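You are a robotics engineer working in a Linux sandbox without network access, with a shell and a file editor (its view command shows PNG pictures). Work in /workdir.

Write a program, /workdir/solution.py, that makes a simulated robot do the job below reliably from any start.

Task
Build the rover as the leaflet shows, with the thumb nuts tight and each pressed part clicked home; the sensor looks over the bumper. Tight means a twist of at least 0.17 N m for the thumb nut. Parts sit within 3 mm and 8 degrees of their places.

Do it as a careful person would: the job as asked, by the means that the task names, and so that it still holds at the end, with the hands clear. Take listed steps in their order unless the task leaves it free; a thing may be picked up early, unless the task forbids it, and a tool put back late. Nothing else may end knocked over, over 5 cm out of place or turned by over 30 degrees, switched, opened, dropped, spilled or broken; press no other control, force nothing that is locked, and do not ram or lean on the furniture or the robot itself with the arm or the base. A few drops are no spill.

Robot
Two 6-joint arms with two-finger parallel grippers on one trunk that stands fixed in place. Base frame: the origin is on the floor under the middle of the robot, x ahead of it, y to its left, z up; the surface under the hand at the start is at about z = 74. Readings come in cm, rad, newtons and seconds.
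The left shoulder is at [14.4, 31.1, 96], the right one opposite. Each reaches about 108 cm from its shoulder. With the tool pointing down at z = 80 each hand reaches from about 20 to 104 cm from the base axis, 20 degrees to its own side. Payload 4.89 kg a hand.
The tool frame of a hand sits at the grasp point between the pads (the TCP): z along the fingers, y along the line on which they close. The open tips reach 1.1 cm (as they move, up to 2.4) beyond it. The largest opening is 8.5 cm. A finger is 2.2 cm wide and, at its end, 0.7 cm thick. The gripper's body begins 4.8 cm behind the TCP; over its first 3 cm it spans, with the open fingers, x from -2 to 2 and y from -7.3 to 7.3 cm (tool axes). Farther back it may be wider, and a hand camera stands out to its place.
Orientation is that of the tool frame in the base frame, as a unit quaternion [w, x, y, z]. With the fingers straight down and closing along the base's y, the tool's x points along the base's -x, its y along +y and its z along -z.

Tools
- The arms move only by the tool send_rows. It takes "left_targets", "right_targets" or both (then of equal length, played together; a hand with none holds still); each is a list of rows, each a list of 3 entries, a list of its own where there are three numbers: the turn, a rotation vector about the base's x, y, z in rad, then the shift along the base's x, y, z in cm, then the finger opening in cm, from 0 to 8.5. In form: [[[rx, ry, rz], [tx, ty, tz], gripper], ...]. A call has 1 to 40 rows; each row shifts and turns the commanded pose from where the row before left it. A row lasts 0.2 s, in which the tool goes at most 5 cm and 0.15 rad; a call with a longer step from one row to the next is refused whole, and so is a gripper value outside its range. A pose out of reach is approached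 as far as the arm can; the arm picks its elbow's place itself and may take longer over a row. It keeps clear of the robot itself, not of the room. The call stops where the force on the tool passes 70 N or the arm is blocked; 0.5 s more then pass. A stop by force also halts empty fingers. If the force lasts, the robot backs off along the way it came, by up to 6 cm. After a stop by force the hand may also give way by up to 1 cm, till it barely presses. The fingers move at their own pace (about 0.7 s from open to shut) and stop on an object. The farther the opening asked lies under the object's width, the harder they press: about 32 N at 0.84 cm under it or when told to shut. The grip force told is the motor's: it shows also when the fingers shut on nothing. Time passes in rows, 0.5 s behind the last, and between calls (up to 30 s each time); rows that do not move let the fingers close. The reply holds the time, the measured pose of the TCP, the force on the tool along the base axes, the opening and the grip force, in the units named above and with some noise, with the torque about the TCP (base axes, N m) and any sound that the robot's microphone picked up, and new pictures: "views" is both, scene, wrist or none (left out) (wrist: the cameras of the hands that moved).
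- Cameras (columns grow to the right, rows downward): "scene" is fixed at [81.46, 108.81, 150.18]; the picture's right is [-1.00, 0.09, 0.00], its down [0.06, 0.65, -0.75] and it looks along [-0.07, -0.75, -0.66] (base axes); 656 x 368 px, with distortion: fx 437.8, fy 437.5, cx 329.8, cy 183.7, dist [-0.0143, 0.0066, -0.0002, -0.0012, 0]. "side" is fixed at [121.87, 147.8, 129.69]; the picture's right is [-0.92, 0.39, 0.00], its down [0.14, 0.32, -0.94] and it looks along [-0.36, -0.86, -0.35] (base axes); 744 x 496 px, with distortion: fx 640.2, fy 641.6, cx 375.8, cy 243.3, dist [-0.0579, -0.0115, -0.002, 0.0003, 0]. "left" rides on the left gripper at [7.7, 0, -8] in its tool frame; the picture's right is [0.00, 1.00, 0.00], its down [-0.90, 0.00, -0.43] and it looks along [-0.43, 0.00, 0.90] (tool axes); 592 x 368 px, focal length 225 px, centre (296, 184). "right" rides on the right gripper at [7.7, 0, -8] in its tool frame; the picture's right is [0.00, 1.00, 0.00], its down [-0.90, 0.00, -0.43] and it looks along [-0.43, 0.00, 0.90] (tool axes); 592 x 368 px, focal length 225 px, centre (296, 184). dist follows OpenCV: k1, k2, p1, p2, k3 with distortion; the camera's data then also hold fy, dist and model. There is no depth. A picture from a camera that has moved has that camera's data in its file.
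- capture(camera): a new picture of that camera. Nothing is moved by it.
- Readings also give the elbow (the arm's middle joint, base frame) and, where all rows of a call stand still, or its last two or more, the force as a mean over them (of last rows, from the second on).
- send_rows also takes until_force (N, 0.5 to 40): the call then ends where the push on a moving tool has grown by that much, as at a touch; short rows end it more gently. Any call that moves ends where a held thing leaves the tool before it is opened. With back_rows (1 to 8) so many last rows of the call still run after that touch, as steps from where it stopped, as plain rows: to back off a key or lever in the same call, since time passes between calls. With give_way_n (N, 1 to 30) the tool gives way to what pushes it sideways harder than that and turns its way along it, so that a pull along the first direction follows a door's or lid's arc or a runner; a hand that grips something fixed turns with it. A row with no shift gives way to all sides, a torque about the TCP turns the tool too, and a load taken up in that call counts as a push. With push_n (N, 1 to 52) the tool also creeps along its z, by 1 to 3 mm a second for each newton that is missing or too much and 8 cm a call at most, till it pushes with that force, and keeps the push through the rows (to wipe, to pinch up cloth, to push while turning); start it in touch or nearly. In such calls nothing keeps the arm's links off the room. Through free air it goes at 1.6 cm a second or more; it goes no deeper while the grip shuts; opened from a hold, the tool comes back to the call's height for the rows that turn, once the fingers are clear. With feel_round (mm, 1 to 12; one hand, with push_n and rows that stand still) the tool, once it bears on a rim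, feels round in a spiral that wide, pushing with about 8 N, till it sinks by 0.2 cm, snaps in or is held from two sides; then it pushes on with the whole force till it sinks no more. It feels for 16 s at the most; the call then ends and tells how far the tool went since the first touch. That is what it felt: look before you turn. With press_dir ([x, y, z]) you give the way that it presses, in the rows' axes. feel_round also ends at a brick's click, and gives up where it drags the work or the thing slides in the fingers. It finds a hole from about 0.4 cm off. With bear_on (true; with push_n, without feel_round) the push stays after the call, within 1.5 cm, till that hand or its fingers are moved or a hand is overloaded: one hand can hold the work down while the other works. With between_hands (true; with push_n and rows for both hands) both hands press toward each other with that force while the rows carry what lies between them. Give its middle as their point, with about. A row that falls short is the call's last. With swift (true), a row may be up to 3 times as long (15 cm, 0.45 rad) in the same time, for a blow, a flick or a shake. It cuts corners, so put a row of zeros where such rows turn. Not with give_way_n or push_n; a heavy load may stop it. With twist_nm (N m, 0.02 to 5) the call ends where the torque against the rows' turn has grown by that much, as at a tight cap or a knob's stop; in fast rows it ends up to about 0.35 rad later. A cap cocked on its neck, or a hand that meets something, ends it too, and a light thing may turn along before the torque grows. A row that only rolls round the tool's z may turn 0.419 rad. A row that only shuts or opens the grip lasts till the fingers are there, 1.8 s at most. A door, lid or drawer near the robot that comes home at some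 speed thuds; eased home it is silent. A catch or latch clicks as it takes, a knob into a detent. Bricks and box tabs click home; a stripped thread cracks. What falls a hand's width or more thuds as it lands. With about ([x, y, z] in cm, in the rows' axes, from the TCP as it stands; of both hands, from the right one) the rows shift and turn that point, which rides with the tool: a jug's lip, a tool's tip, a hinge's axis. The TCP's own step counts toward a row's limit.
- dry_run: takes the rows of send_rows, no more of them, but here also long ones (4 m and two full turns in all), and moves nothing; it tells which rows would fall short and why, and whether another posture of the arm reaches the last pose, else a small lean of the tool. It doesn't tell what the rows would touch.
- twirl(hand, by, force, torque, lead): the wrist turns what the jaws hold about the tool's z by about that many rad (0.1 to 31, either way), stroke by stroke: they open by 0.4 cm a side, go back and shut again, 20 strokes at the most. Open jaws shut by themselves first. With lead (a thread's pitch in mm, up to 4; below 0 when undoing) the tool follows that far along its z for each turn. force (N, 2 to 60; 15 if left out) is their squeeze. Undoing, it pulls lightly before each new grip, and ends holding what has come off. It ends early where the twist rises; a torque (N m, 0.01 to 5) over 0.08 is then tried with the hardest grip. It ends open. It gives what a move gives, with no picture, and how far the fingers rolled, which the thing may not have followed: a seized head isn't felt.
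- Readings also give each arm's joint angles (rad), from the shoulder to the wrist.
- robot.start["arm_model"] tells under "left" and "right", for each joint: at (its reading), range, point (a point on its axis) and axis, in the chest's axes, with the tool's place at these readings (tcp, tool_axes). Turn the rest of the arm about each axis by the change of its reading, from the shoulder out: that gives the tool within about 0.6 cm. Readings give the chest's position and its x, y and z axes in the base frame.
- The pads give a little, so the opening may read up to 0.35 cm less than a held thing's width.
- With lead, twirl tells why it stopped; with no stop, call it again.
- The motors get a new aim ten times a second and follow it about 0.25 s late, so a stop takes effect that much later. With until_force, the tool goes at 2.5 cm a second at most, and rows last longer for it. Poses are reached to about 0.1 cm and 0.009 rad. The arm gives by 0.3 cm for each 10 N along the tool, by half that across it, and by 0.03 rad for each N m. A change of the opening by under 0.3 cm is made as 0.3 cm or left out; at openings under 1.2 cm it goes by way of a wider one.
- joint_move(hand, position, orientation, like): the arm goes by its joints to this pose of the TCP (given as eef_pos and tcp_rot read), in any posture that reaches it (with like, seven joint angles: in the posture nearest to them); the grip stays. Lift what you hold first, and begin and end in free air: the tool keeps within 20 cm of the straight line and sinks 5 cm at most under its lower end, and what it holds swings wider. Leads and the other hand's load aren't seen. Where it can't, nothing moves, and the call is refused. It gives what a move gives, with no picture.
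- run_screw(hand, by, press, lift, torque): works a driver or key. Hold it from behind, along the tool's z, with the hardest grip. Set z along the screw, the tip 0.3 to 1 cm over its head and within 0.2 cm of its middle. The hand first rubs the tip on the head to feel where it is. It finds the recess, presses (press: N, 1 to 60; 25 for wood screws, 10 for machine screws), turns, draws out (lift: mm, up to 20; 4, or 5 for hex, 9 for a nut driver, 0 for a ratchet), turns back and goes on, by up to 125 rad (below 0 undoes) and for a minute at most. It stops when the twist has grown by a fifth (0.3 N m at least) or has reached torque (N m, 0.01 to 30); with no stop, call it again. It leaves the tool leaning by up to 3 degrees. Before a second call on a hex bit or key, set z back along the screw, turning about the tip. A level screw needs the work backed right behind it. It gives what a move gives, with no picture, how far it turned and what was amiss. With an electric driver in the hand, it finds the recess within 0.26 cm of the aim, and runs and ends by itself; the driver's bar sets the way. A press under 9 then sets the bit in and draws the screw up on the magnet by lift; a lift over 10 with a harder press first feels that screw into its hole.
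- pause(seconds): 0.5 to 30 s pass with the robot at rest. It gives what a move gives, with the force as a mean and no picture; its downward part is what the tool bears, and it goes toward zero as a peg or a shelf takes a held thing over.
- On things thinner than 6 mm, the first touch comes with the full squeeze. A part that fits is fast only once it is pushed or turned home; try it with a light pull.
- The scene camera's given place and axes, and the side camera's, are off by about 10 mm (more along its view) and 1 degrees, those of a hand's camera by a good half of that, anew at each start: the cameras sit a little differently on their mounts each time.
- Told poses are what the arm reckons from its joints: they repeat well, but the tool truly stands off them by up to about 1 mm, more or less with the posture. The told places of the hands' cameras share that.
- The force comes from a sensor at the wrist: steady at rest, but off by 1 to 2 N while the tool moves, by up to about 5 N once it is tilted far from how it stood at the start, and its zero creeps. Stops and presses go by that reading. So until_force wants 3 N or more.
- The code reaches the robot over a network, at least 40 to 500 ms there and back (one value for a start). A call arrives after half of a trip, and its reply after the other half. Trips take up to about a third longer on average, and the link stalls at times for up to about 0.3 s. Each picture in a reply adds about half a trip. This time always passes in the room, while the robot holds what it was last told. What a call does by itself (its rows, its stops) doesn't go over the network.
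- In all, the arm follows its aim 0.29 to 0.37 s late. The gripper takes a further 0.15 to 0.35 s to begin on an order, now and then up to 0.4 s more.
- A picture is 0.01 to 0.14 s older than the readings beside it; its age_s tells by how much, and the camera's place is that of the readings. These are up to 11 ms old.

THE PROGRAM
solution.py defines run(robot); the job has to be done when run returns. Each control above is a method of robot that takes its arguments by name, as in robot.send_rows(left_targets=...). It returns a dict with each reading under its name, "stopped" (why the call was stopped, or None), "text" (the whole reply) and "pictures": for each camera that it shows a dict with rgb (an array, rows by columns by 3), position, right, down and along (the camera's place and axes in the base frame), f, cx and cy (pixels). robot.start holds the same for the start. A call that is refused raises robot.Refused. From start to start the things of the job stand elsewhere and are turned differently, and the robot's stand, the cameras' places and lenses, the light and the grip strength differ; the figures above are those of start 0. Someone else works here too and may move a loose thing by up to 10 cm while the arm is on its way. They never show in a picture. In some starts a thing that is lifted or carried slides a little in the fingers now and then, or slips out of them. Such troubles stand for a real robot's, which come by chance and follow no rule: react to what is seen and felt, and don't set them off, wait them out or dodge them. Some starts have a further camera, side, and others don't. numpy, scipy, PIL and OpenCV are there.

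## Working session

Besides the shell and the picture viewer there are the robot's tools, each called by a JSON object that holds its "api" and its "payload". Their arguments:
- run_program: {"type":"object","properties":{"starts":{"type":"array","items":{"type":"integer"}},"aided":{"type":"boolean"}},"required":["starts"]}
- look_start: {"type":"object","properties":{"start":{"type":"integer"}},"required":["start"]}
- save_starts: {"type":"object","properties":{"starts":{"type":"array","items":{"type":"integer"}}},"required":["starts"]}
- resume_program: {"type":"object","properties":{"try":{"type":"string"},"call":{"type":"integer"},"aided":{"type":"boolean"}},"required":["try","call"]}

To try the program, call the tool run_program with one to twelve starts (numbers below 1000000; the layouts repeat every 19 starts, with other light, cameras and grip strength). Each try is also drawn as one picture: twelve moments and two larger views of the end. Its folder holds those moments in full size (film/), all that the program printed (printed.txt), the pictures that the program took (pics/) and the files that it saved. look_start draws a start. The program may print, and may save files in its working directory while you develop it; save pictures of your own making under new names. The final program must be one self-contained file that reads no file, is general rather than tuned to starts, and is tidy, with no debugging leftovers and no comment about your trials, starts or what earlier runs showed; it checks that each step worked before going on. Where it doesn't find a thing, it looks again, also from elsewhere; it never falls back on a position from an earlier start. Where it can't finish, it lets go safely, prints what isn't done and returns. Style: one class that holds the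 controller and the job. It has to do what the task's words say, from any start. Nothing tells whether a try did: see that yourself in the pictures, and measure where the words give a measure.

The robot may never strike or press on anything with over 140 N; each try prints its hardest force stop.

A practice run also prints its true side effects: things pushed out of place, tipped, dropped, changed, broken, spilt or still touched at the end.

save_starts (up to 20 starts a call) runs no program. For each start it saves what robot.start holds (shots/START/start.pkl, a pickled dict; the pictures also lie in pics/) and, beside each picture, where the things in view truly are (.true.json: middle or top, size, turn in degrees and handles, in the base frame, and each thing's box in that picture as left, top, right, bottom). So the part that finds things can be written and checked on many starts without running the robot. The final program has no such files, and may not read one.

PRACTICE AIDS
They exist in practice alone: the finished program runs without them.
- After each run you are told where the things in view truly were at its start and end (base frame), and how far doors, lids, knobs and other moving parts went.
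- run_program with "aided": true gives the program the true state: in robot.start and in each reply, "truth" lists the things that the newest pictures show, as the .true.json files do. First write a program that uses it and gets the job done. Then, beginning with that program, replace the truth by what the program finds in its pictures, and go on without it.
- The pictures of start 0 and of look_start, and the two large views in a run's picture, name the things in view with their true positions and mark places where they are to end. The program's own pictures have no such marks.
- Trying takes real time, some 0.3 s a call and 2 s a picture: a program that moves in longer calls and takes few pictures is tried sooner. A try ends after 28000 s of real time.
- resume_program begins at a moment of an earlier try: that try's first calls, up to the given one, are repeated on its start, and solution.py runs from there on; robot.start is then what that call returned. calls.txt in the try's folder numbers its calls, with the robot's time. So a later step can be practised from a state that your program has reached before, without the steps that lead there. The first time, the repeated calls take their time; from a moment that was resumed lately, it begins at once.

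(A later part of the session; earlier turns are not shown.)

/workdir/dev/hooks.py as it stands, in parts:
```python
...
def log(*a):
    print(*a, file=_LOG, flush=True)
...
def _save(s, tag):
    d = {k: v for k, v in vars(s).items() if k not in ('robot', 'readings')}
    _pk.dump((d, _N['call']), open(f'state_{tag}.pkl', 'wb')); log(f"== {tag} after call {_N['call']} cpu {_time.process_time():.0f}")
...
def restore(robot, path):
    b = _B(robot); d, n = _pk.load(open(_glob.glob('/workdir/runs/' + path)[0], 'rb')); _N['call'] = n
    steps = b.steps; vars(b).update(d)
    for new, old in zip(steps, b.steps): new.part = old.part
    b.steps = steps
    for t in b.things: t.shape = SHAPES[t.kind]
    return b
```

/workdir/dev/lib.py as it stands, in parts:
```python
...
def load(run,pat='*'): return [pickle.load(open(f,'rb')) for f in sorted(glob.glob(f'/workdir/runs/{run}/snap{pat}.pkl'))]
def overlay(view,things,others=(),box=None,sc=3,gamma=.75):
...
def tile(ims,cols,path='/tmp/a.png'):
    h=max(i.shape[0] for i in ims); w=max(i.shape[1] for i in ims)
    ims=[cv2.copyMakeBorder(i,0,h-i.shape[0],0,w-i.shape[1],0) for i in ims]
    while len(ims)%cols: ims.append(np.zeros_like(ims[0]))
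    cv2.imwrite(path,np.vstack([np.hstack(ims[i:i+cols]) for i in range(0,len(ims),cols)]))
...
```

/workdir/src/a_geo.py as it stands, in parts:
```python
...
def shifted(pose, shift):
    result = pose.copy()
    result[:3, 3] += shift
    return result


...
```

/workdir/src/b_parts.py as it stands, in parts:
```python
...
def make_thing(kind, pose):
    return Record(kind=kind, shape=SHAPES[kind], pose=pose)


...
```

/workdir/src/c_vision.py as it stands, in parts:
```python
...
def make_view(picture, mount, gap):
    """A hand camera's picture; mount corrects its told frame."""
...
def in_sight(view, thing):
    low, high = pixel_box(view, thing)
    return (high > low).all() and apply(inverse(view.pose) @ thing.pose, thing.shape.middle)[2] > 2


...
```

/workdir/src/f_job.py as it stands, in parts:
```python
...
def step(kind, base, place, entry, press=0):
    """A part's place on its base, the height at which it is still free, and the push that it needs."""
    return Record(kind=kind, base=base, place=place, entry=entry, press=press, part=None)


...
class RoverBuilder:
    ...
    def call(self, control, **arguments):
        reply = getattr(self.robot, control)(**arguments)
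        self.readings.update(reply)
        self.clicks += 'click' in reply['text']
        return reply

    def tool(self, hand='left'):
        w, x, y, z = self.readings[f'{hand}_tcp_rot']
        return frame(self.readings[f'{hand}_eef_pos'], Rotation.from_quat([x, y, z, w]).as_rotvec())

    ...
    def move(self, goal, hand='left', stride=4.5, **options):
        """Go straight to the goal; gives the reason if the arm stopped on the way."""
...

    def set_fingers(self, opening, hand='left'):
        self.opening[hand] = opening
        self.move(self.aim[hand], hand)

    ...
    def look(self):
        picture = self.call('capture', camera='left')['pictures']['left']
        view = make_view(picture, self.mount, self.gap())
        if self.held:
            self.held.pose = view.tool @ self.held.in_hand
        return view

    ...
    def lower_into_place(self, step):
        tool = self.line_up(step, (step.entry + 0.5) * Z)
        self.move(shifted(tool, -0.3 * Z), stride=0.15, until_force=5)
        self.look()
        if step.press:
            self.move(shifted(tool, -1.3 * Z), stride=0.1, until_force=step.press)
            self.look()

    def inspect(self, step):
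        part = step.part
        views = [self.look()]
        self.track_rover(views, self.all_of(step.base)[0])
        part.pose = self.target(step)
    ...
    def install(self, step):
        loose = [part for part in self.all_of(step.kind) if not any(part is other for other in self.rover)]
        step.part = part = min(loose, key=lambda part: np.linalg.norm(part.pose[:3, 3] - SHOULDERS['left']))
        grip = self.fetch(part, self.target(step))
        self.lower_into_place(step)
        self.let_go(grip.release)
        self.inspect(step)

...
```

```bash
cd /workdir; cat dev/hooks.py dev/build.py dev/lib.py; grep -v '^      err' runs/006_start0/log.txt | sed -e 's/{"left joints allow[^]]*\]//' | cut -c1-300 | tail -n +115
```

```text
# ================================================================ development hooks
import pickle as _pk, time as _time, os as _os, traceback as _tb, glob as _glob
np.set_printoptions(precision=2, suppress=True, linewidth=200)
_LOG = open('log.txt', 'a'); _N = {'call': 0, 'snap': 0}
def log(*a):
    print(*a, file=_LOG, flush=True)
def _p(T): return f'{T[:3,3]} r{np.degrees(turn_of(T)).round(1)}'
_B = RoverBuilder
_SKIP = {'stopped', 'text', 't', 'pictures', 'truth', 'taken', 'chest position', 'chest axes'}
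_call0 = _B.call
def _call(self, control, **k):
    r = _call0(self, control, **k); _N['call'] += 1
    if control == 'capture':
        cam = k['camera']; p = dict(r['pictures'][cam]); p['truth'] = r.get('truth')
        p.update(mount=self.mount, gap=self.gap(), things=[(t.kind, t.pose) for t in self.things], held=None if not self.held else ([t is self.held for t in self.things].index(True), self.held.in_hand))
        p['jpg'] = cv2.imencode('.png', p.pop('rgb'))[1]
        _pk.dump(p, open(f"s{_N['call']:04d}.pkl", 'wb')); log(f"  #{_N['call']} look")
    else:
        h = 'right' if 'right_targets' in k or k.get('hand') == 'right' else 'left'
        extra = {a: b for a, b in r.items() if a not in _SKIP and not a.startswith(('left_', 'right_'))}
        opts = {a: b for a, b in k.items() if not a.endswith('targets')}
        rows = k.get(h + '_targets', [])
        log(f"  #{_N['call']} t{r.get('t')} {control[:5]} {h[0]} n{len(rows)} {np.sum([x[1] for x in rows],0) if rows else ''} {opts or ''} -> {r[h+'_eef_pos']} F{np.array(r[h+'_contact_force']).round(1)} M{np.array(r[h+'_wrist_torque'])} g{r[h+'_finger_gap']}/{r[h+'_grip_force']}", extra or '', 'STOP ' + r['stopped'] if r['stopped'] else '')
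    return r
_B.call = _call
def _wrap(name, before=None, after=None):
    f = getattr(_B, name, None)
    if f is None: return
    def g(self, *a, **k):
        m = before(self, *a, **k) if before else None
        r = f(self, *a, **k)
        if after: after(self, m, r, *a, **k)
        return r
    setattr(_B, name, g)
def _moved(self, m, r, goal, hand='left', *a, **k):
    T = self.tool(hand); e = T[:3, 3] - goal[:3, 3]
    log(f'      err {e} {turn_of(T @ inverse(goal)).round(3).tolist()}')
if VERBOSE: _wrap('move', None, _moved)
_wrap('shows', lambda s, t, *a, **k: t.pose, lambda s, m, r, t, *a, **k: log(f' shows {t.kind} {r} d {_p(inverse(m) @ t.pose)}'))
_wrap('measure_load', lambda s, *a: s.held.in_hand, lambda s, m, r, *a: log(f' load {s.held.kind} sup{s.held.support:.2f} d {(s.held.in_hand - m)[:3,3]} r{np.degrees(turn_of(s.held.in_hand @ inverse(m))).round(1)}'))
_wrap('track_rover', lambda s, v, b: b.pose, lambda s, m, r, v, b: log(f' track {b.kind} sup{b.support:.2f} d {_p(inverse(m) @ b.pose)}'))
_wrap('pick', lambda s, p, g: log(f' pick {p.kind} at {p.pose[:3,3]} w{g.width} lean{np.degrees(lean_of(p.pose @ g.pose)):.0f} spare{posture("left", p.pose @ g.pose).spare:.1f} roll{posture("left", p.pose @ g.pose).roll:.1f}'))
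_wrap('find_again', lambda s, t, *a: log(f' FIND AGAIN {t.kind}'), lambda s, m, r, t, *a: log(f' found {t.kind} {_p(t.pose)}'))
_wrap('inspect', None, lambda s, m, r, st, *a: log(f' INSPECT {st.kind} {r} sup{st.part.support:.2f} {_p(inverse(s.target(st)) @ st.part.pose)} clicks {s.clicks}'))
def _surveyed(s, *a):
    log('mount', _p(s.mount))
    for t in s.things: log(f'   {t.kind} {t.pose[:3,3]} {np.degrees(heading(t.pose[:3,0])):.0f} like{getattr(t,"likeness",0):.2f} sup{t.support:.2f}')
_wrap('survey', None, _surveyed)
def _save(s, tag):
    d = {k: v for k, v in vars(s).items() if k not in ('robot', 'readings')}
    _pk.dump((d, _N['call']), open(f'state_{tag}.pkl', 'wb')); log(f"== {tag} after call {_N['call']} cpu {_time.process_time():.0f}")
_wrap('install', lambda s, st: _save(s, f'{[x is st for x in s.steps].index(True):02d}_{st.kind}'))
def restore(robot, path):
    b = _B(robot); d, n = _pk.load(open(_glob.glob('/workdir/runs/' + path)[0], 'rb')); _N['call'] = n
    steps = b.steps; vars(b).update(d)
    for new, old in zip(steps, b.steps): new.part = old.part
    b.steps = steps
    for t in b.things: t.shape = SHAPES[t.kind]
    return b
import sys,glob
# build.py [final | script.py] 
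s=''.join(open(f).read() for f in sorted(glob.glob('/workdir/src/[a-z]_*.py')))
if sys.argv[1:]!=['final']:
    s+='\nVERBOSE=%s\n'%('-v' in sys.argv)+open('/workdir/dev/hooks.py').read()
    for f in sys.argv[1:]:
        if f.endswith('.py'): s+='\n'+open(f).read()
open('/workdir/solution.py','w').write(s); compile(s,'s','exec')
import glob,pickle,sys,time,json,os
def src(*names): return ''.join(open(f).read() for n in names for f in sorted(glob.glob(f'/workdir/src/{n}*.py')))
exec(compile(src(*os.environ.get('PARTS','a b c d e').split()),'src','exec'))
np.set_printoptions(precision=3,suppress=True,linewidth=170)
def load(run,pat='*'): return [pickle.load(open(f,'rb')) for f in sorted(glob.glob(f'/workdir/runs/{run}/snap{pat}.pkl'))]
def overlay(view,things,others=(),box=None,sc=3,gamma=.75):
    es=[e for e in (expected_edges(view,t,list(things)+list(others)) for t in things) if len(e.points)]
    if box is None: box=(0,0,*view.size)
    elif isinstance(box,int):
        p=es[0].pixels; lo=np.maximum(p.min(0)-box,0).astype(int); hi=(p.max(0)+box).astype(int); box=(*lo,*hi)
    im=np.clip(view.rgb[box[1]:box[3],box[0]:box[2],::-1],0,255); im=(255*(im/255)**gamma).astype(np.uint8)
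    if sc>20: sc=sc/max(im.shape[:2])
    im=cv2.resize(im,None,fx=sc,fy=sc,interpolation=cv2.INTER_CUBIC)
    for e in es:
        search_edges(e,2); w=(e.score*np.exp(-.5*(e.place/.8)**2)).max(1)
        for p,k in zip(e.pixels,w):
            cv2.circle(im,tuple((((p-box[:2]+.5)*sc-.5)*16).astype(int)),14,(0,255,0) if k>.2 else (0,0,255),-1,cv2.LINE_AA,4)
    return im
def tile(ims,cols,path='/tmp/a.png'):
    h=max(i.shape[0] for i in ims); w=max(i.shape[1] for i in ims)
    ims=[cv2.copyMakeBorder(i,0,h-i.shape[0],0,w-i.shape[1],0) for i in ims]
    while len(ims)%cols: ims.append(np.zeros_like(ims[0]))
    cv2.imwrite(path,np.vstack([np.hstack(ims[i:i+cols]) for i in range(0,len(ims),cols)]))
KIND={'rover chassis':'chassis','gear motor':'motor','rover battery':'battery','spacer':'spacer','rover deck':'deck','motor clip':'clip','rover wheel':'wheel','bumper':'bumper','thumb nut':'nut'}
def true_things(truth):
    out=[]
    for t in truth:
        k=KIND[t['name']]; x,y,z=t['centre']; yaw=np.radians(t['yaw']); z0=t['foot_top_z'][0]
        T=upright(x,y,z0,yaw)
        if k=='chassis': T=T@frame((0,-.35,0))
        if k=='wheel': T=upright(x,y,z,yaw+np.pi/2)
        out.append(make_thing(k,T))
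    return out
  #68 t117.7 send_ l n1 [0.   0.   1.17]  -> [80.94, 29.96, 85.03] F[ 0.6  0.2 -0.1] M[-0.02  0.1   0.03] g5.52/0.2 } 
  #69 t119.6 send_ l n5 [ 7.74 19.88  0.  ]  -> [88.7, 49.95, 85.02] F[0.4 0.4 0.3] M[-0.03  0.06  0.04] g5.52/0.2 } 
  #70 t120.6 send_ l n1 [ 0.    0.   -2.35]  -> [88.67, 49.97, 82.61] F[ 0.7 -0.1  0.6] M[0.04 0.11 0.04] g5.52/0.0 } 
  #71 look
 shows clip True d [-0.07 -0.02 -0.  ] r[-0.  -0.   0.3]
  #72 t122.0 send_ l n1 [-0.03 -0.07 -1.  ]  -> [88.67, 49.84, 81.69] F[0.7 0.3 0.8] M[-0.04  0.1   0.03] g5.52/0.0 } 
  #73 t124.3 send_ l n7 [ 0.   0.  -3.5] {'until_force': 8} -> [88.67, 49.83, 78.16] F[0.8 0.1 0.6] M[-0.02  0.13  0.03] g5.52/0.0 } 
  #74 t125.8 send_ l n1 [0. 0. 0.]  -> [88.66, 49.83, 78.15] F[0.8 0.2 1.1] M[-0.03  0.14  0.04] g4.21/32.5 } 
  #75 t127.2 send_ l n3 [0. 0. 3.]  -> [88.66, 49.86, 81.15] F[0.7 0.  0.4] M[0.02 0.11 0.02] g4.21/31.5 } 
  #76 t128.4 send_ l n1 [0.   0.   3.85]  -> [88.64, 49.87, 84.99] F[ 0.4 -0.2 -0.3] M[0.01 0.06 0.02] g4.21/31.8 } 
  #77 t129.9 send_ l n3 [ -4.7  -11.44   0.  ]  -> [83.89, 38.43, 85.0] F[0.9 0.3 0.7] M[-0.03  0.16  0.03] g4.21/32.3 } 
  #78 t130.9 send_ l n1 [ 0.    0.   -2.05]  -> [83.93, 38.45, 82.96] F[0.5 0.3 0.8] M[-0.04  0.08  0.04] g4.21/31.7 } 
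  #79 t132.4 send_ l n3 [ 0.   0.  -1.5]  -> [83.92, 38.45, 81.43] F[0.7 0.1 0.7] M[-0.01  0.13  0.03] g4.21/31.9 } 
  #80 look
 load clip sup0.51 d [-0.05 -0.    0.42] r[-0.1 -0.7  0.1]
 track chassis sup0.51 d [ 0.01 -0.01 -0.  ] r[ 0.   0.  -0.1]
  #81 t133.9 send_ l n1 [-0.01  0.01  0.42]  -> [83.9, 38.49, 81.85] F[0.7 0.2 0. ] M[-0.01  0.12  0.03] g4.21/31.8 } 
  #82 look
 load clip sup0.55 d [-0.01  0.01  0.02] r[-0.1  0.3  0. ]
 track chassis sup0.54 d [-0.03  0.   -0.  ] r[0.  0.  0.1]
  #83 t135.4 send_ l n1 [-0.   -0.    0.02]  -> [83.9, 38.47, 81.86] F[0.8 0.2 0.1] M[-0.02  0.14  0.03] g4.21/31.5 } 
  #84 t138.5 send_ l n14 [ 0.   0.  -2.1] {'until_force': 5} -> [83.94, 38.43, 80.6] F[1.1 0.3 0. ] M[-0.01  0.17  0.04] g4.21/32.1 , 'stopped in row 12 (left hand)': "the force on the tool changed by as much as was asked; the commanded pose now lies on the row's line, as far along as the tool got"}
  #85 look
  #86 t143.5 send_ l n19 [-0.02  0.   -1.8 ] {'until_force': 30} -> [83.92, 38.42, 79.95] F[-3.9  0.1 20.3] M[0.08 0.42 0.05] g4.21/31.8 , 'heard': 'snap'} 
  #87 look
  #88 t146.1 send_ l n1 [0. 0. 0.]  -> [83.92, 38.43, 79.95] F[1.  0.  0.5] M[0.01 0.15 0.02] g4.92/0.0 } 
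  #89 t147.7 send_ l n4 [-0.02  0.01  5.65]  -> [83.92, 38.43, 84.5] F[1.1 0.1 0.1] M[0.   0.16 0.02] g4.92/0.1 } 
  #90 look
 track chassis sup0.57 d [ 0.03  0.03 -0.  ] r[ 0.   0.  -0.2]
 INSPECT clip None sup0.64 [-0.01  0.   -0.09] r[0.5 0.3 0.1] clicks 0
== 03_clip after call 90 cpu 23
 pick clip at [93.66 54.77 74.  ] w4.2 lean0 spare3.9 roll-0.5
  #91 t150.1 send_ l n5 [ 9.75 16.32 -1.8 ]  -> [93.65, 54.75, 82.79] F[0.5 0.3 0.6] M[-0.02  0.06  0.06] g5.52/0.0 } 
  #92 look
 shows clip True d [-0.01  0.01 -0.  ] r[-0.  -0.   0.5]
  #93 t151.6 send_ l n1 [-0.01 -0.   -1.  ]  -> [93.65, 54.77, 81.71] F[ 0.7 -0.2  0.7] M[0.04 0.1  0.04] g5.52/0.0 } 
  #94 t153.8 send_ l n7 [-0.   0.  -3.5] {'until_force': 8} -> [93.67, 54.74, 78.29] F[ 0.5 -0.3  0.5] M[0.04 0.08 0.04] g5.52/0.1 } 
  #95 t155.3 send_ l n1 [0. 0. 0.]  -> [93.67, 54.75, 78.3] F[ 0.5 -0.3  0.5] M[0.05 0.08 0.03] g4.21/31.9 } 
  #96 t156.7 send_ l n3 [0. 0. 3.]  -> [93.65, 54.75, 81.24] F[0.6 0.2 0. ] M[-0.02  0.11  0.02] g4.21/31.5 } 
  #97 t158.0 send_ l n1 [0.   0.   3.85]  -> [93.65, 54.75, 85.05] F[0.8 0.6 0.3] M[-0.07  0.12  0.01] g4.21/32.0 } 
  #98 t160.3 send_ l n7 [-12.86 -24.76   0.  ]  -> [80.78, 29.92, 85.06] F[0.7 0.5 0.6] M[-0.08  0.13  0.03] g4.21/32.1 } 
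  #99 t161.3 send_ l n1 [ 0.   0.  -1.9]  -> [80.83, 29.94, 83.19] F[0.  0.2 1. ] M[-0.03  0.03  0.04] g4.21/31.9 } 
  #100 t162.8 send_ l n3 [ 0.   0.  -1.5]  -> [80.83, 29.92, 81.69] F[0.5 0.3 0.8] M[-0.04  0.08  0.02] g4.21/31.9 } 
  #101 look
 load clip sup0.65 d [-0.12  0.01  0.04] r[-0.2 -0.7 -0. ]
 track chassis sup0.52 d [ 0.01  0.   -0.  ] r[0.  0.  0.1]
  #102 t164.3 send_ l n1 [-0.02 -0.06  0.04]  -> [80.8, 29.87, 81.77] F[0.6 0.1 0.4] M[-0.01  0.09  0.04] g4.21/31.8 } 
  #103 look
 load clip sup0.68 d [-0. -0.  0.] r[-0.  -0.1 -0.1]
 track chassis sup0.50 d [-0.02  0.   -0.  ] r[ 0.   0.  -0.1]
  #104 t165.8 send_ l n1 [-0.03  0.1  -0.13]  -> [80.74, 30.02, 81.61] F[0.8 0.4 0.3] M[-0.05  0.1   0.04] g4.21/31.2 } 
  #105 t169.6 send_ l n14 [ 0.   0.  -2.1] {'until_force': 5} -> [80.75, 29.98, 79.85] F[1.  0.2 1.7] M[-0.02  0.15  0.02] g4.21/31.8 , 'stopped in row 14 (left hand)': "the force on the tool changed by as much as was asked; the commanded pose now lies on the row's line, as far along as the tool got
  #106 look
  #107 t173.6 send_ l n14 [ 0.02 -0.01 -1.31] {'until_force': 30} -> [80.78, 29.97, 79.72] F[-5.1  0.6 22.1] M[0.13 0.42 0.04] g4.21/31.7 , 'heard': 'snap'} 
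  #108 look
  #109 t176.8 send_ l n1 [0. 0. 0.]  -> [80.78, 29.95, 79.72] F[0.9 0.1 1.1] M[-0.01  0.15  0.02] g4.92/0.0 } 
  #110 t178.5 send_ l n4 [-0.01 -0.04  5.68]  -> [80.74, 29.96, 84.22] F[ 0.8 -0.1  0.5] M[0.02 0.13 0.03] g4.92/0.0 } 
  #111 look
 track chassis sup0.52 d [ 0.01  0.   -0.  ] r[ 0.  -0.   0.1]
 INSPECT clip None sup0.70 [-0.04  0.02 -0.08] r[ 0.4  0.8 -0.2] clicks 0
== 04_wheel after call 111 cpu 24
```

View /workdir/runs/006_start0/film.png

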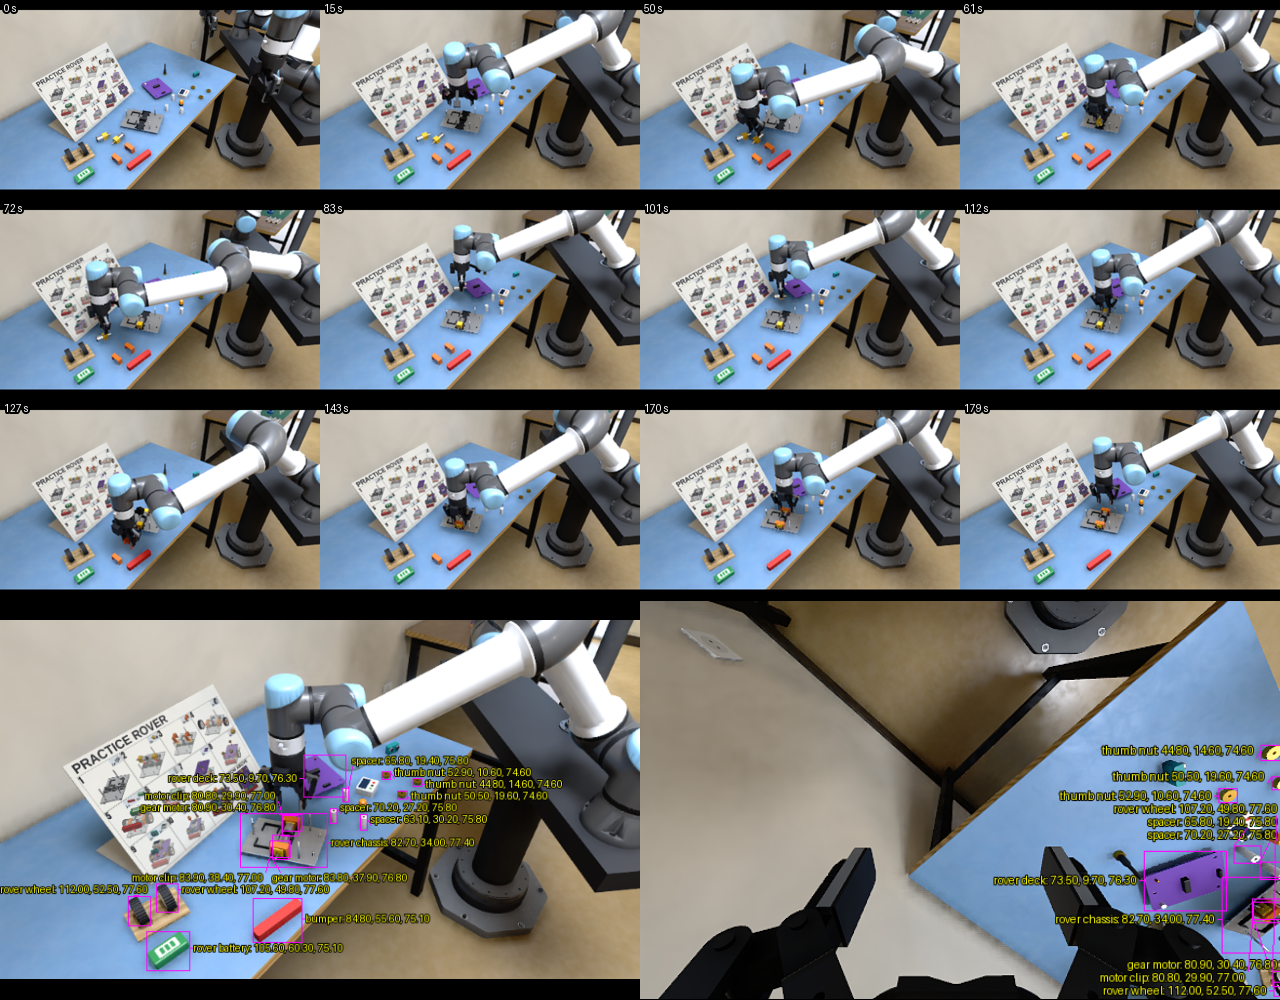

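```bash
cd /workdir; ls runs/003_start0 runs/003_start0/pics runs/002_start0 runs/002_start0/pics | head -120; ls /tmp/*.png /workdir/*.png dev/*.png 2>/dev/null
```

```text
runs/002_start0:
calls.txt
film
film.png
pics
printed.txt
snap_000_left.pkl
snap_001_left.pkl
snap_002_left.pkl
snap_003_left.pkl
snap_004_left.pkl
snap_005_left.pkl
snap_006_left.pkl
snap_007_left.pkl
snap_008_left.pkl
snap_009_left.pkl
snap_010_left.pkl
snap_011_left.pkl
snap_012_left.pkl
solution.py

runs/002_start0/pics:
000_left.json
000_left.png
000_right.json
000_right.png
000_scene.json
000_scene.png
000_side.json
000_side.png
005_left.json
005_left.png
006_left.json
006_left.png
009_left.json
009_left.png
011_left.json
011_left.png
013_left.json
013_left.png
016_left.json
016_left.png
018_left.json
018_left.png
020_left.json
020_left.png
023_left.json
023_left.png
025_left.json
025_left.png
027_left.json
027_left.png
029_left.json
029_left.png
032_left.json
032_left.png
034_left.json
034_left.png

runs/003_start0:
calls.txt
film
film.png
pics
printed.txt
snap_000_all.pkl
snap_001_ch.pkl
snap_002_ch.pkl
snap_003_ch.pkl
snap_004_ch.pkl
snap_005_ch.pkl
snap_006_ch.pkl
snap_007_ch.pkl
snap_008_ch.pkl
snap_009_ch.pkl
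snap_010_ch.pkl
snap_011_ch.pkl
snap_012_ch.pkl
snap_013_mo.pkl
snap_014_mo.pkl
snap_015_mo.pkl
snap_016_mo.pkl
snap_017_cl.pkl
snap_018_cl.pkl
snap_019_cl.pkl
snap_020_bu.pkl
snap_021_bu.pkl
snap_022_ba.pkl
snap_023_wh.pkl
snap_024_wh.pkl
snap_025_wh.pkl
snap_026_de.pkl
snap_027_de.pkl
snap_028_de.pkl
snap_029_de.pkl
snap_030_de.pkl
snap_031_de.pkl
snap_032_an.pkl
snap_033_se.pkl
snap_034_se.pkl
snap_035_se.pkl
snap_036_se.pkl
snap_037_nu.pkl
snap_038_nu.pkl
snap_039_co.pkl
snap_040_co.pkl
snap_041_co.pkl
snap_042_sp.pkl
solution.py

runs/003_start0/pics:
000_left.json
000_left.png
000_right.json
000_right.png
000_scene.json
000_scene.png
000_side.json
000_side.png
004_left.json
/tmp/a.png
```

```bash
cd /workdir; cat dev/mont.py; python3 dev/mont.py /tmp/a.png 4 0.5 runs/002_start0/pics/0[0-3][0-9]_left.png; ls runs/002_start0/pics/0[0-3][0-9]_left.png
```

```text
import sys,pickle,cv2,numpy as np
# mont.py out cols scale files...
out,cols,sc=sys.argv[1],int(sys.argv[2]),float(sys.argv[3])
crop=None; fs=sys.argv[4:]
if fs[0].startswith('crop='):
    crop=list(map(int,fs[0][5:].split(','))); fs=fs[1:]
ims=[]
for f in fs:
    im=pickle.load(open(f,'rb'))['rgb'][:,:,::-1] if f.endswith('pkl') else cv2.imread(f)
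    if crop: im=im[crop[1]:crop[3],crop[0]:crop[2]]
    im=cv2.resize(im,None,fx=sc,fy=sc,interpolation=cv2.INTER_CUBIC if sc>=1 else cv2.INTER_AREA)
    if ims: im=cv2.resize(im,ims[0].shape[1::-1])
    cv2.putText(im,f.split('/')[-1][:-4].replace('snap_',''),(4,14),0,0.5,(0,0,255),1)
    ims.append(im)
while len(ims)%cols: ims.append(np.zeros_like(ims[0]))
cv2.imwrite(out,np.vstack([np.hstack(ims[i:i+cols]) for i in range(0,len(ims),cols)]))
runs/002_start0/pics/000_left.png
runs/002_start0/pics/005_left.png
runs/002_start0/pics/006_left.png
runs/002_start0/pics/009_left.png
runs/002_start0/pics/011_left.png
runs/002_start0/pics/013_left.png
runs/002_start0/pics/016_left.png
runs/002_start0/pics/018_left.png
runs/002_start0/pics/020_left.png
runs/002_start0/pics/023_left.png
runs/002_start0/pics/025_left.png
runs/002_start0/pics/027_left.png
runs/002_start0/pics/029_left.png
runs/002_start0/pics/032_left.png
runs/002_start0/pics/034_left.png
```

View /tmp/a.png

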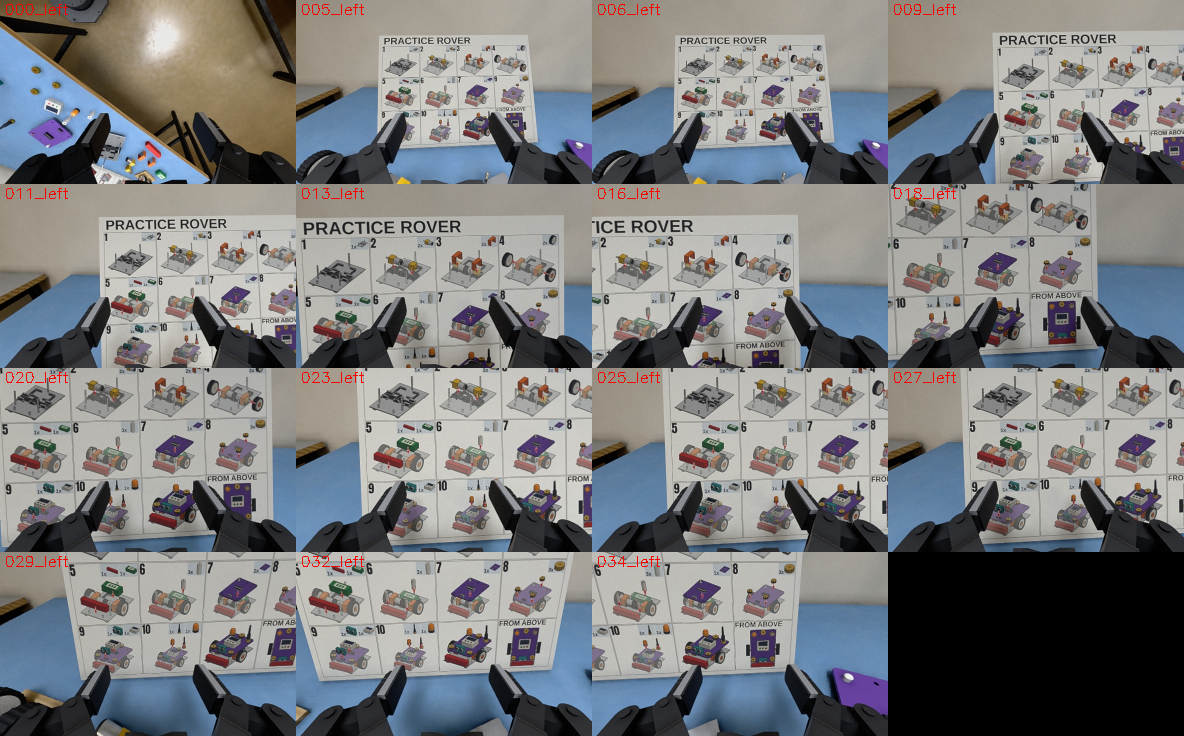

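```bash
cd /workdir; python3 - <<'E'
import cv2,numpy as np
def c(n,x0,y0,x1,y1,s): return cv2.resize(cv2.imread(f'runs/002_start0/pics/{n}_left.png')[y0:y1,x0:x1],(400,360),interpolation=cv2.INTER_CUBIC)
ims=[c('020',0,100,150,235,0),c('023',135,100,285,235,0),c('029',145,130,275,247,0),c('018',265,210,420,350,0),c('034',160,120,300,246,0),c('034',295,125,435,251,0)]
cv2.imwrite('/tmp/a.png',np.vstack([np.hstack(ims[:3]),np.hstack(ims[3:])]))
E
```

```text
(no output)
```

View /tmp/a.png

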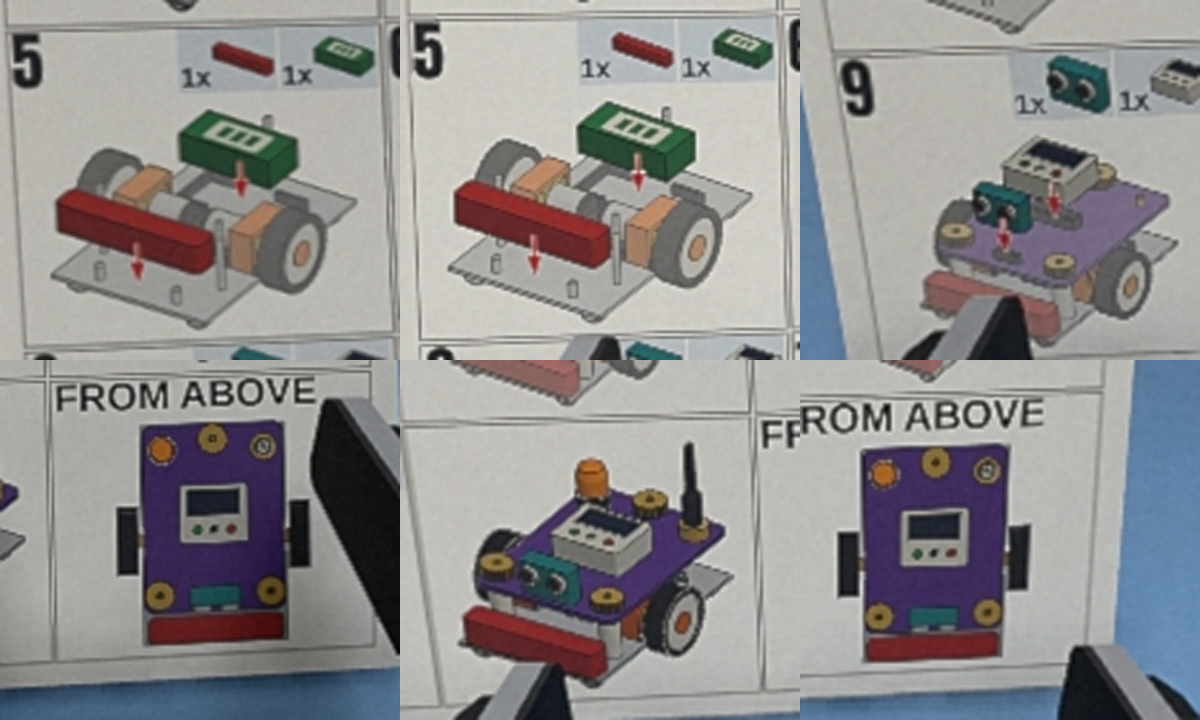

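```bash
cd /workdir
python3 - <<'E'
import re
p='src/f_job.py'; s=open(p).read()
s=s.replace("self.clicks += 'click' in reply['text']","self.clicks += 'snap' in str(reply.get('heard'))")
s=s.replace("""        if step.press:
            self.move(shifted(tool, -1.3 * Z), stride=0.1, until_force=step.press)
            self.look()
""","""        if step.press:
            before = self.clicks
            for force in (12, 22, 34):
                self.push(force)
                if self.clicks > before:
                    break
            self.look()
""")
s=s.replace("""    def set_fingers(self,""","""    def push(self, force, hand='left', rows=5, **options):
        \"\"\"Press along the fingers for a moment.\"\"\"
        still = [[[0, 0, 0], [0, 0, 0], float(self.opening[hand])]] * rows
        reply = self.call('send_rows', **{f'{hand}_targets': still}, push_n=force, **options)
        self.aim[hand] = self.tool(hand)
        return reply

    def set_fingers(self,""")
open(p,'w').write(s)
p='dev/hooks.py'; s=open(p).read()
s=s.replace("if a not in _SKIP and not a.startswith(('left_', 'right_'))}","if a not in _SKIP and not a.startswith(('left_', 'right_')) and 'joints allow' not in a}\n        extra = {a: ('F' if 'changed by as much' in str(b) else b) for a, b in extra.items()}")
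s=s.replace("'STOP ' + r['stopped'] if","'STOP ' + r['stopped'][:60] if")
open(p,'w').write(s)
E
cat > /tmp/x.py <<'E'
def run(robot):
    b=restore(robot,'006_start0/state_04*')
    for st in b.steps[6:12]: b.install(st)
    _save(b,'12_nut')
E
python3 dev/build.py -v /tmp/x.py; tail -3 runs/006_start0/calls.txt
```

```text
109 176.8 s send_rows
110 178.5 s send_rows
111 178.7 s capture
```

{"api": "resume_program", "payload": {"try": "006_start0", "call": 111}}

```text
start 0: the program ran to its end; ended at 392 s after 143 calls; force stops 0; side effects: none; picture: runs/007_start0/film.png
truly, at the start (base frame, cm): rover chassis middle [82.7, 34.1, 77.4], turned -110.0 degrees; gear motor middle [94.0, 44.2, 75.2], turned 45.0 degrees; gear motor middle [100.0, 42.1, 75.2], turned 25.0 degrees; rover battery middle [105.6, 60.3, 75.1], turned -142.0 degrees; spacer middle [70.2, 27.2, 75.8], turned -119.0 degrees; spacer middle [63.1, 30.2, 75.8], turned -102.0 degrees; spacer middle [65.8, 19.4, 75.8], turned -105.0 degrees; rover deck middle [73.5, 9.7, 76.3], turned -152.0 degrees; motor clip middle [93.7, 54.7, 75.5], turned -135.0 degrees; rover wheel middle [112.0, 52.5, 77.6], turned -57.0 degrees; motor clip middle [88.6, 49.9, 75.5], turned -134.0 degrees; rover wheel middle [107.2, 49.8, 77.6], turned -57.0 degrees; bumper middle [84.8, 55.6, 75.1], turned -143.0 degrees; thumb nut middle [50.5, 19.6, 74.6], turned -167.0 degrees; thumb nut middle [52.9, 10.6, 74.6], turned -155.0 degrees; thumb nut middle [44.8, 14.6, 74.6], turned -106.0 degrees
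truly, at the end (base frame, cm): rover chassis middle [82.7, 34.0, 77.4], turned -110.0 degrees; gear motor middle [83.8, 37.9, 76.8], turned 141.0 degrees; gear motor middle [81.0, 30.4, 76.8], turned 72.0 degrees; rover battery middle [86.9, 32.6, 76.5], turned 69.0 degrees; spacer middle [90.1, 31.3, 77.2], turned -139.0 degrees; spacer middle [79.7, 40.1, 77.3], turned -119.0 degrees; spacer middle [76.5, 31.5, 77.3], turned -141.0 degrees; rover deck middle [84.0, 33.5, 79.8], turned -111.0 degrees; motor clip middle [80.8, 29.9, 77.0], turned -111.0 degrees; rover wheel middle [112.0, 52.5, 77.6], turned -57.0 degrees; motor clip middle [84.0, 38.4, 77.0], turned -110.0 degrees; rover wheel middle [107.2, 49.8, 77.6], turned -57.0 degrees; bumper middle [75.4, 36.8, 76.6], turned -110.0 degrees; thumb nut middle [50.5, 19.6, 74.6], turned -167.0 degrees; thumb nut middle [52.9, 10.6, 74.6], turned -155.0 degrees; thumb nut middle [44.8, 14.6, 74.6], turned -106.0 degrees
```

```bash
cd /workdir; cat > dev/lg <<'E'
#!/bin/bash
# short log: only touches, sounds, fits
grep -v '^      err' $1/log.txt | grep -E "${2:-until_force': [1-7][,}]|until_force': 3|push_n|heard|STOP|^ [a-zA-Z]|==|twirl|rror}" | cut -c1-${3:-200}
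E
chmod +x dev/lg; grep -v '^      err' runs/007_start0/log.txt | grep -E "until_force': [1-7]|push_n|heard|STOP|^ [a-zA-Z]|==|twirl|rror" | cut -c1-220
```

```text
== 06_bumper after call 111 cpu 1
 pick bumper at [84.88 55.75 74.  ] w2.2 lean0 spare12.6 roll-0.3
 shows bumper True d [-0.07 -0.02 -0.  ] r[ 0.  -0.  -0.1]
 load bumper sup0.64 d [ 0.04 -0.01  0.  ] r[ 0.1 -0.4  0.2]
 track chassis sup0.63 d [ 0.02 -0.02  0.  ] r[-0. -0.  0.]
 load bumper sup0.64 d [-0.   -0.    0.01] r[ 0.1 -0.1  0. ]
 track chassis sup0.65 d [-0.    0.01  0.  ] r[-0. -0.  0.]
  #128 t203.6 send_ l n14 [ 0.  0. -2.] {'until_force': 5} -> [75.39, 36.83, 78.57] F[0.8 0.2 2.1] M[0.03 0.15 0.04] g2.21/31.8 {'stopped in row 14 (left hand)': 'F'} STOP stopped in row 14 (left hand): the force on the 
  #130 t205.8 send_ l n5 [0 0 0] {'push_n': 12} -> [75.4, 36.83, 78.53] F[-1.7  0.4 11.3] M[0.08 0.13 0.05] g2.21/31.3  
  #131 t207.7 send_ l n5 [0 0 0] {'push_n': 22} -> [75.4, 36.85, 78.49] F[-4.6  0.1 20.1] M[0.03 0.28 0.04] g2.21/31.3  
  #132 t209.6 send_ l n5 [0 0 0] {'push_n': 34} -> [75.36, 36.86, 78.4] F[-7.9  0.1 32.8] M[0.04 0.42 0.04] g2.21/31.3 {'heard': 'snap'} 
 track chassis sup0.65 d [-0.01  0.06 -0.  ] r[-0.  -0.  -0.1]
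 INSPECT bumper None sup0.76 [ 0.01  0.   -0.05] r[0.1 0.4 0. ] clicks 1
== 07_battery after call 136 cpu 2
 pick battery at [105.7   60.36  74.  ] w3.4 lean30 spare0.3 roll-0.3
 shows battery True d [0.07 0.02 0.  ] r[-0.   0.  -0.3]
 load battery sup0.38 d [ 0.06 -0.   -0.12] r[0.2 1.9 0.1]
 load battery sup0.27 d [ 0.02 -0.02  0.06] r[-0.  -1.9 -0.3]
  #151 t240.1 send_ l n11 [ 0.   0.  -1.1] {'until_force': 3.5} -> [83.44, 19.07, 76.82] F[1.4 0.5 0.9] M[-0.06  0.22 -0.03] g3.4/32.4 {'stopped in row 11 (left hand)': 'F'} STOP stopped in row 11 (left hand): the force 
 pick battery at [82.95 19.37 74.  ] w7.0 lean0 spare12.4 roll-1.2
 shows battery True d [ 0.04  0.05 -0.  ] r[ 0.   0.  -0.2]
 load battery sup0.43 d [-0.02  0.02  0.06] r[-0.1 -0.5 -0.1]
 track chassis sup0.39 d [-0.03 -0.04  0.  ] r[-0.  0. -0.]
 load battery sup0.42 d [ 0.04 -0.   -0.03] r[-0.   0.2 -0. ]
 track chassis sup0.38 d [-0.01 -0.02 -0.  ] r[-0.  0.  0.]
  #168 t265.4 send_ l n11 [ 0.   0.  -1.6] {'until_force': 5} -> [86.74, 32.61, 78.94] F[1.1 0.3 1. ] M[-0.02  0.2   0.03] g6.99/32.0 {'stopped in row 8 (left hand)': 'F'} STOP stopped in row 8 (left hand): the force on 
  #170 t267.7 send_ l n5 [0 0 0] {'push_n': 12} -> [86.77, 32.61, 78.92] F[-0.8  0.5 11.8] M[-0.1   0.46  0.  ] g6.99/31.5  
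  #171 t269.5 send_ l n5 [0 0 0] {'push_n': 22} -> [86.79, 32.59, 78.14] F[-4.4 -1.  20.4] M[-0.15  0.25  0.02] g6.99/32.0  
  #172 t271.4 send_ l n5 [0 0 0] {'push_n': 34} -> [86.85, 32.6, 77.94] F[-5.4  1.  30.9] M[-0.15  0.36 -0.07] g6.99/31.7  
 track chassis sup0.46 d [-0.    0.05 -0.  ] r[ 0.  -0.   0.1]
 INSPECT battery None sup0.64 [-0.08 -0.07  0.03] r[-1.7  0.9  0.4] clicks 1
== 08_spacer after call 176 cpu 6
 pick spacer at [63.03 30.27 74.  ] w1.6 lean0 spare34.6 roll0.1
 shows spacer True d [ 0.07 -0.    0.  ] r[ 0.   0.  -1.5]
 load spacer sup0.55 d [ 0.07 -0.   -0.04] r[-0.   0.3 -0. ]
 track chassis sup0.42 d [0.04 0.01 0.  ] r[-0.   0.   0.1]
 load spacer sup0.53 d [ 0.02 -0.   -0.04] r[-0.  -0.2 -0. ]
 track chassis sup0.44 d [ 0.01  0.   -0.  ] r[-0.  0.  0.]
  #191 t303.7 send_ l n40 [ 0.    0.   -5.95] {'until_force': 5} -> [79.8, 40.07, 79.91] F[0.7 0.4 2.8] M[-0.07  0.15  0.03] g1.56/31.9  
  #192 t305.1 send_ l n2 [ 0.   0.  -0.3] {'until_force': 5} -> [79.79, 40.07, 79.91] F[1.2 0.3 1.7] M[-0.05  0.13  0.02] g1.56/32.1 {'stopped in row 2 (left hand)': 'F'} STOP stopped in row 2 (left hand): the force on t
 track chassis sup0.43 d [0.02 0.01 0.  ] r[-0.   0.  -0.1]
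 INSPECT spacer None sup0.53 [-0.06  0.01  0.1 ] r[ 0.7 -0.1  0.2] clicks 1
== 09_spacer after call 196 cpu 7
 pick spacer at [65.8  19.45 74.  ] w1.6 lean0 spare28.8 roll-0.1
 shows spacer True d [0.07 0.03 0.  ] r[0.  0.  2.4]
 load spacer sup0.54 d [ 0.11  0.01 -0.09] r[-0.1  0.2 -0. ]
 track chassis sup0.51 d [-0.07 -0.   -0.  ] r[ 0.  -0.  -0.1]
 load spacer sup0.56 d [ 0.05 -0.01 -0.09] r[ 0.  -0.3 -0. ]
 track chassis sup0.53 d [-0.    0.01 -0.  ] r[ 0. -0. -0.]
  #211 t329.0 send_ l n40 [ 0.    0.   -5.95] {'until_force': 5} -> [76.7, 31.54, 85.27] F[0.8 0.3 1.8] M[-0.05  0.12  0.05] g1.52/32.0 {'stopped in row 6 (left hand)': 'F'} STOP stopped in row 6 (left hand): the force o
 track chassis sup0.53 d [ 0.01 -0.04  0.  ] r[-0.  -0.   0.1]
 INSPECT spacer None sup0.64 [-0.03  0.04  0.01] r[ 0.5 -0.1 -0. ] clicks 1
== 10_spacer after call 215 cpu 8
 pick spacer at [70.17 27.23 74.  ] w1.6 lean0 spare26.8 roll0.0
 shows spacer True d [0.06 0.03 0.  ] r[0.  0.  1.6]
 load spacer sup0.54 d [ 0.1   0.01 -0.05] r[-0.1  0.2 -0. ]
 track chassis sup0.53 d [ 0.02 -0.01  0.  ] r[-0. -0.  0.]
 load spacer sup0.53 d [ 0.01 -0.   -0.01] r[-0. -0. -0.]
 track chassis sup0.53 d [-0.  0.  0.] r[-0.  -0.  -0.1]
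  #229 t358.6 send_ l n40 [ 0.    0.   -5.95] {'until_force': 5} -> [90.2, 31.31, 79.92] F[0.4 0.2 3.1] M[-0.01  0.11  0.03] g1.52/29.8  
  #230 t360.1 send_ l n2 [ 0.   0.  -0.3] {'until_force': 5} -> [90.19, 31.3, 79.92] F[0.9 0.3 2.2] M[-0.05  0.15  0.03] g1.52/30.1 {'stopped in row 2 (left hand)': 'F'} STOP stopped in row 2 (left hand): the force on th
 track chassis sup0.52 d [-0.   -0.01  0.  ] r[-0. -0.  0.]
 INSPECT spacer None sup0.61 [-0.03  0.01  0.12] r[0.4 0.1 0.2] clicks 1
== 11_deck after call 234 cpu 9
 pick deck at [73.55  9.7  75.6 ] w1.2 lean0 spare17.4 roll-0.7
 shows deck True d [-0.05 -0.01  0.  ] r[ 0.  -0.  -0.1]
 load deck sup0.61 d [ 0.01  0.01 -0.03] r[ 0.1 -0.1  0.4]
 track chassis sup0.45 d [-0.02  0.08 -0.  ] r[ 0.   0.  -0.3]
 load deck sup0.62 d [ 0.  0. -0.] r[0. 0. 0.]
 track chassis sup0.41 d [ 0.01 -0.01  0.  ] r[0. 0. 0.]
  #250 t388.1 send_ l n18 [ 0.    0.   -2.65] {'until_force': 5} -> [84.43, 33.62, 83.8] F[0.2 0.7 1.5] M[-0.03  0.08  0.02] g1.2/32.1 {'stopped in row 7 (left hand)': 'F'} STOP stopped in row 7 (left hand): the force on
 track chassis sup0.34 d [-0.  0. -0.] r[ 0.   0.  -0.1]
 INSPECT deck None sup0.69 [ 0.01 -0.05 -0.04] r[-0.1 -0.2  0.2] clicks 1
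== 12_nut after call 254 cpu 10
```

```bash
cd /workdir; tail -2 runs/007_start0/calls.txt; cat > dev/sh.py <<'E'
# sh.py run call... [box=margin|x0,y0,x1,y1] [sc=..] [only=kind,kind] : snapshots with model overlay
import sys,os; sys.path.insert(0,'/workdir/dev'); os.environ.setdefault('PARTS','a b c d e')
from lib import *
def snap(run,n):
    p=pickle.load(open(glob.glob(f'/workdir/runs/{run}*/s{int(n):04d}.pkl')[0],'rb')); p['rgb']=cv2.imdecode(p['jpg'],1)
    v=make_view(p,p['mount'],p['gap']); ts=[make_thing(k,T) for k,T in p['things']]
    held=None
    if p['held']: held=ts[p['held'][0]]; held.in_hand=p['held'][1]; held.pose=v.tool@held.in_hand
    return v,ts,held
if __name__=='__main__':
    o=dict(a.split('=') for a in sys.argv[2:] if '=' in a); ims=[]
    for a in [a for a in sys.argv[2:] if '=' not in a]:
        run,n=a.split(':') if ':' in a else (sys.argv[1],a)
        v,ts,held=snap(run,n)
        only=[t for t in ts if in_sight(v,t) and ('only' not in o or t.kind in o['only'].split(','))]
        im=overlay(v,only,ts,tuple(map(int,o['box'].split(','))) if 'box' in o else None,float(o.get('sc',1)))
        cv2.putText(im,a,(4,14),0,.5,(0,255,255),1); ims.append(im)
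    tile(ims,int(o.get('cols',2)))
E
python3 dev/sh.py 007 164 169 173 176 only=battery,chassis box=130,60,460,330 sc=1.9; ls runs/007_start0/s01[67]*
```

```text
253 391.8 s send_rows
254 392.0 s capture
runs/007_start0/s0164.pkl
runs/007_start0/s0166.pkl
runs/007_start0/s0169.pkl
runs/007_start0/s0173.pkl
runs/007_start0/s0176.pkl
```

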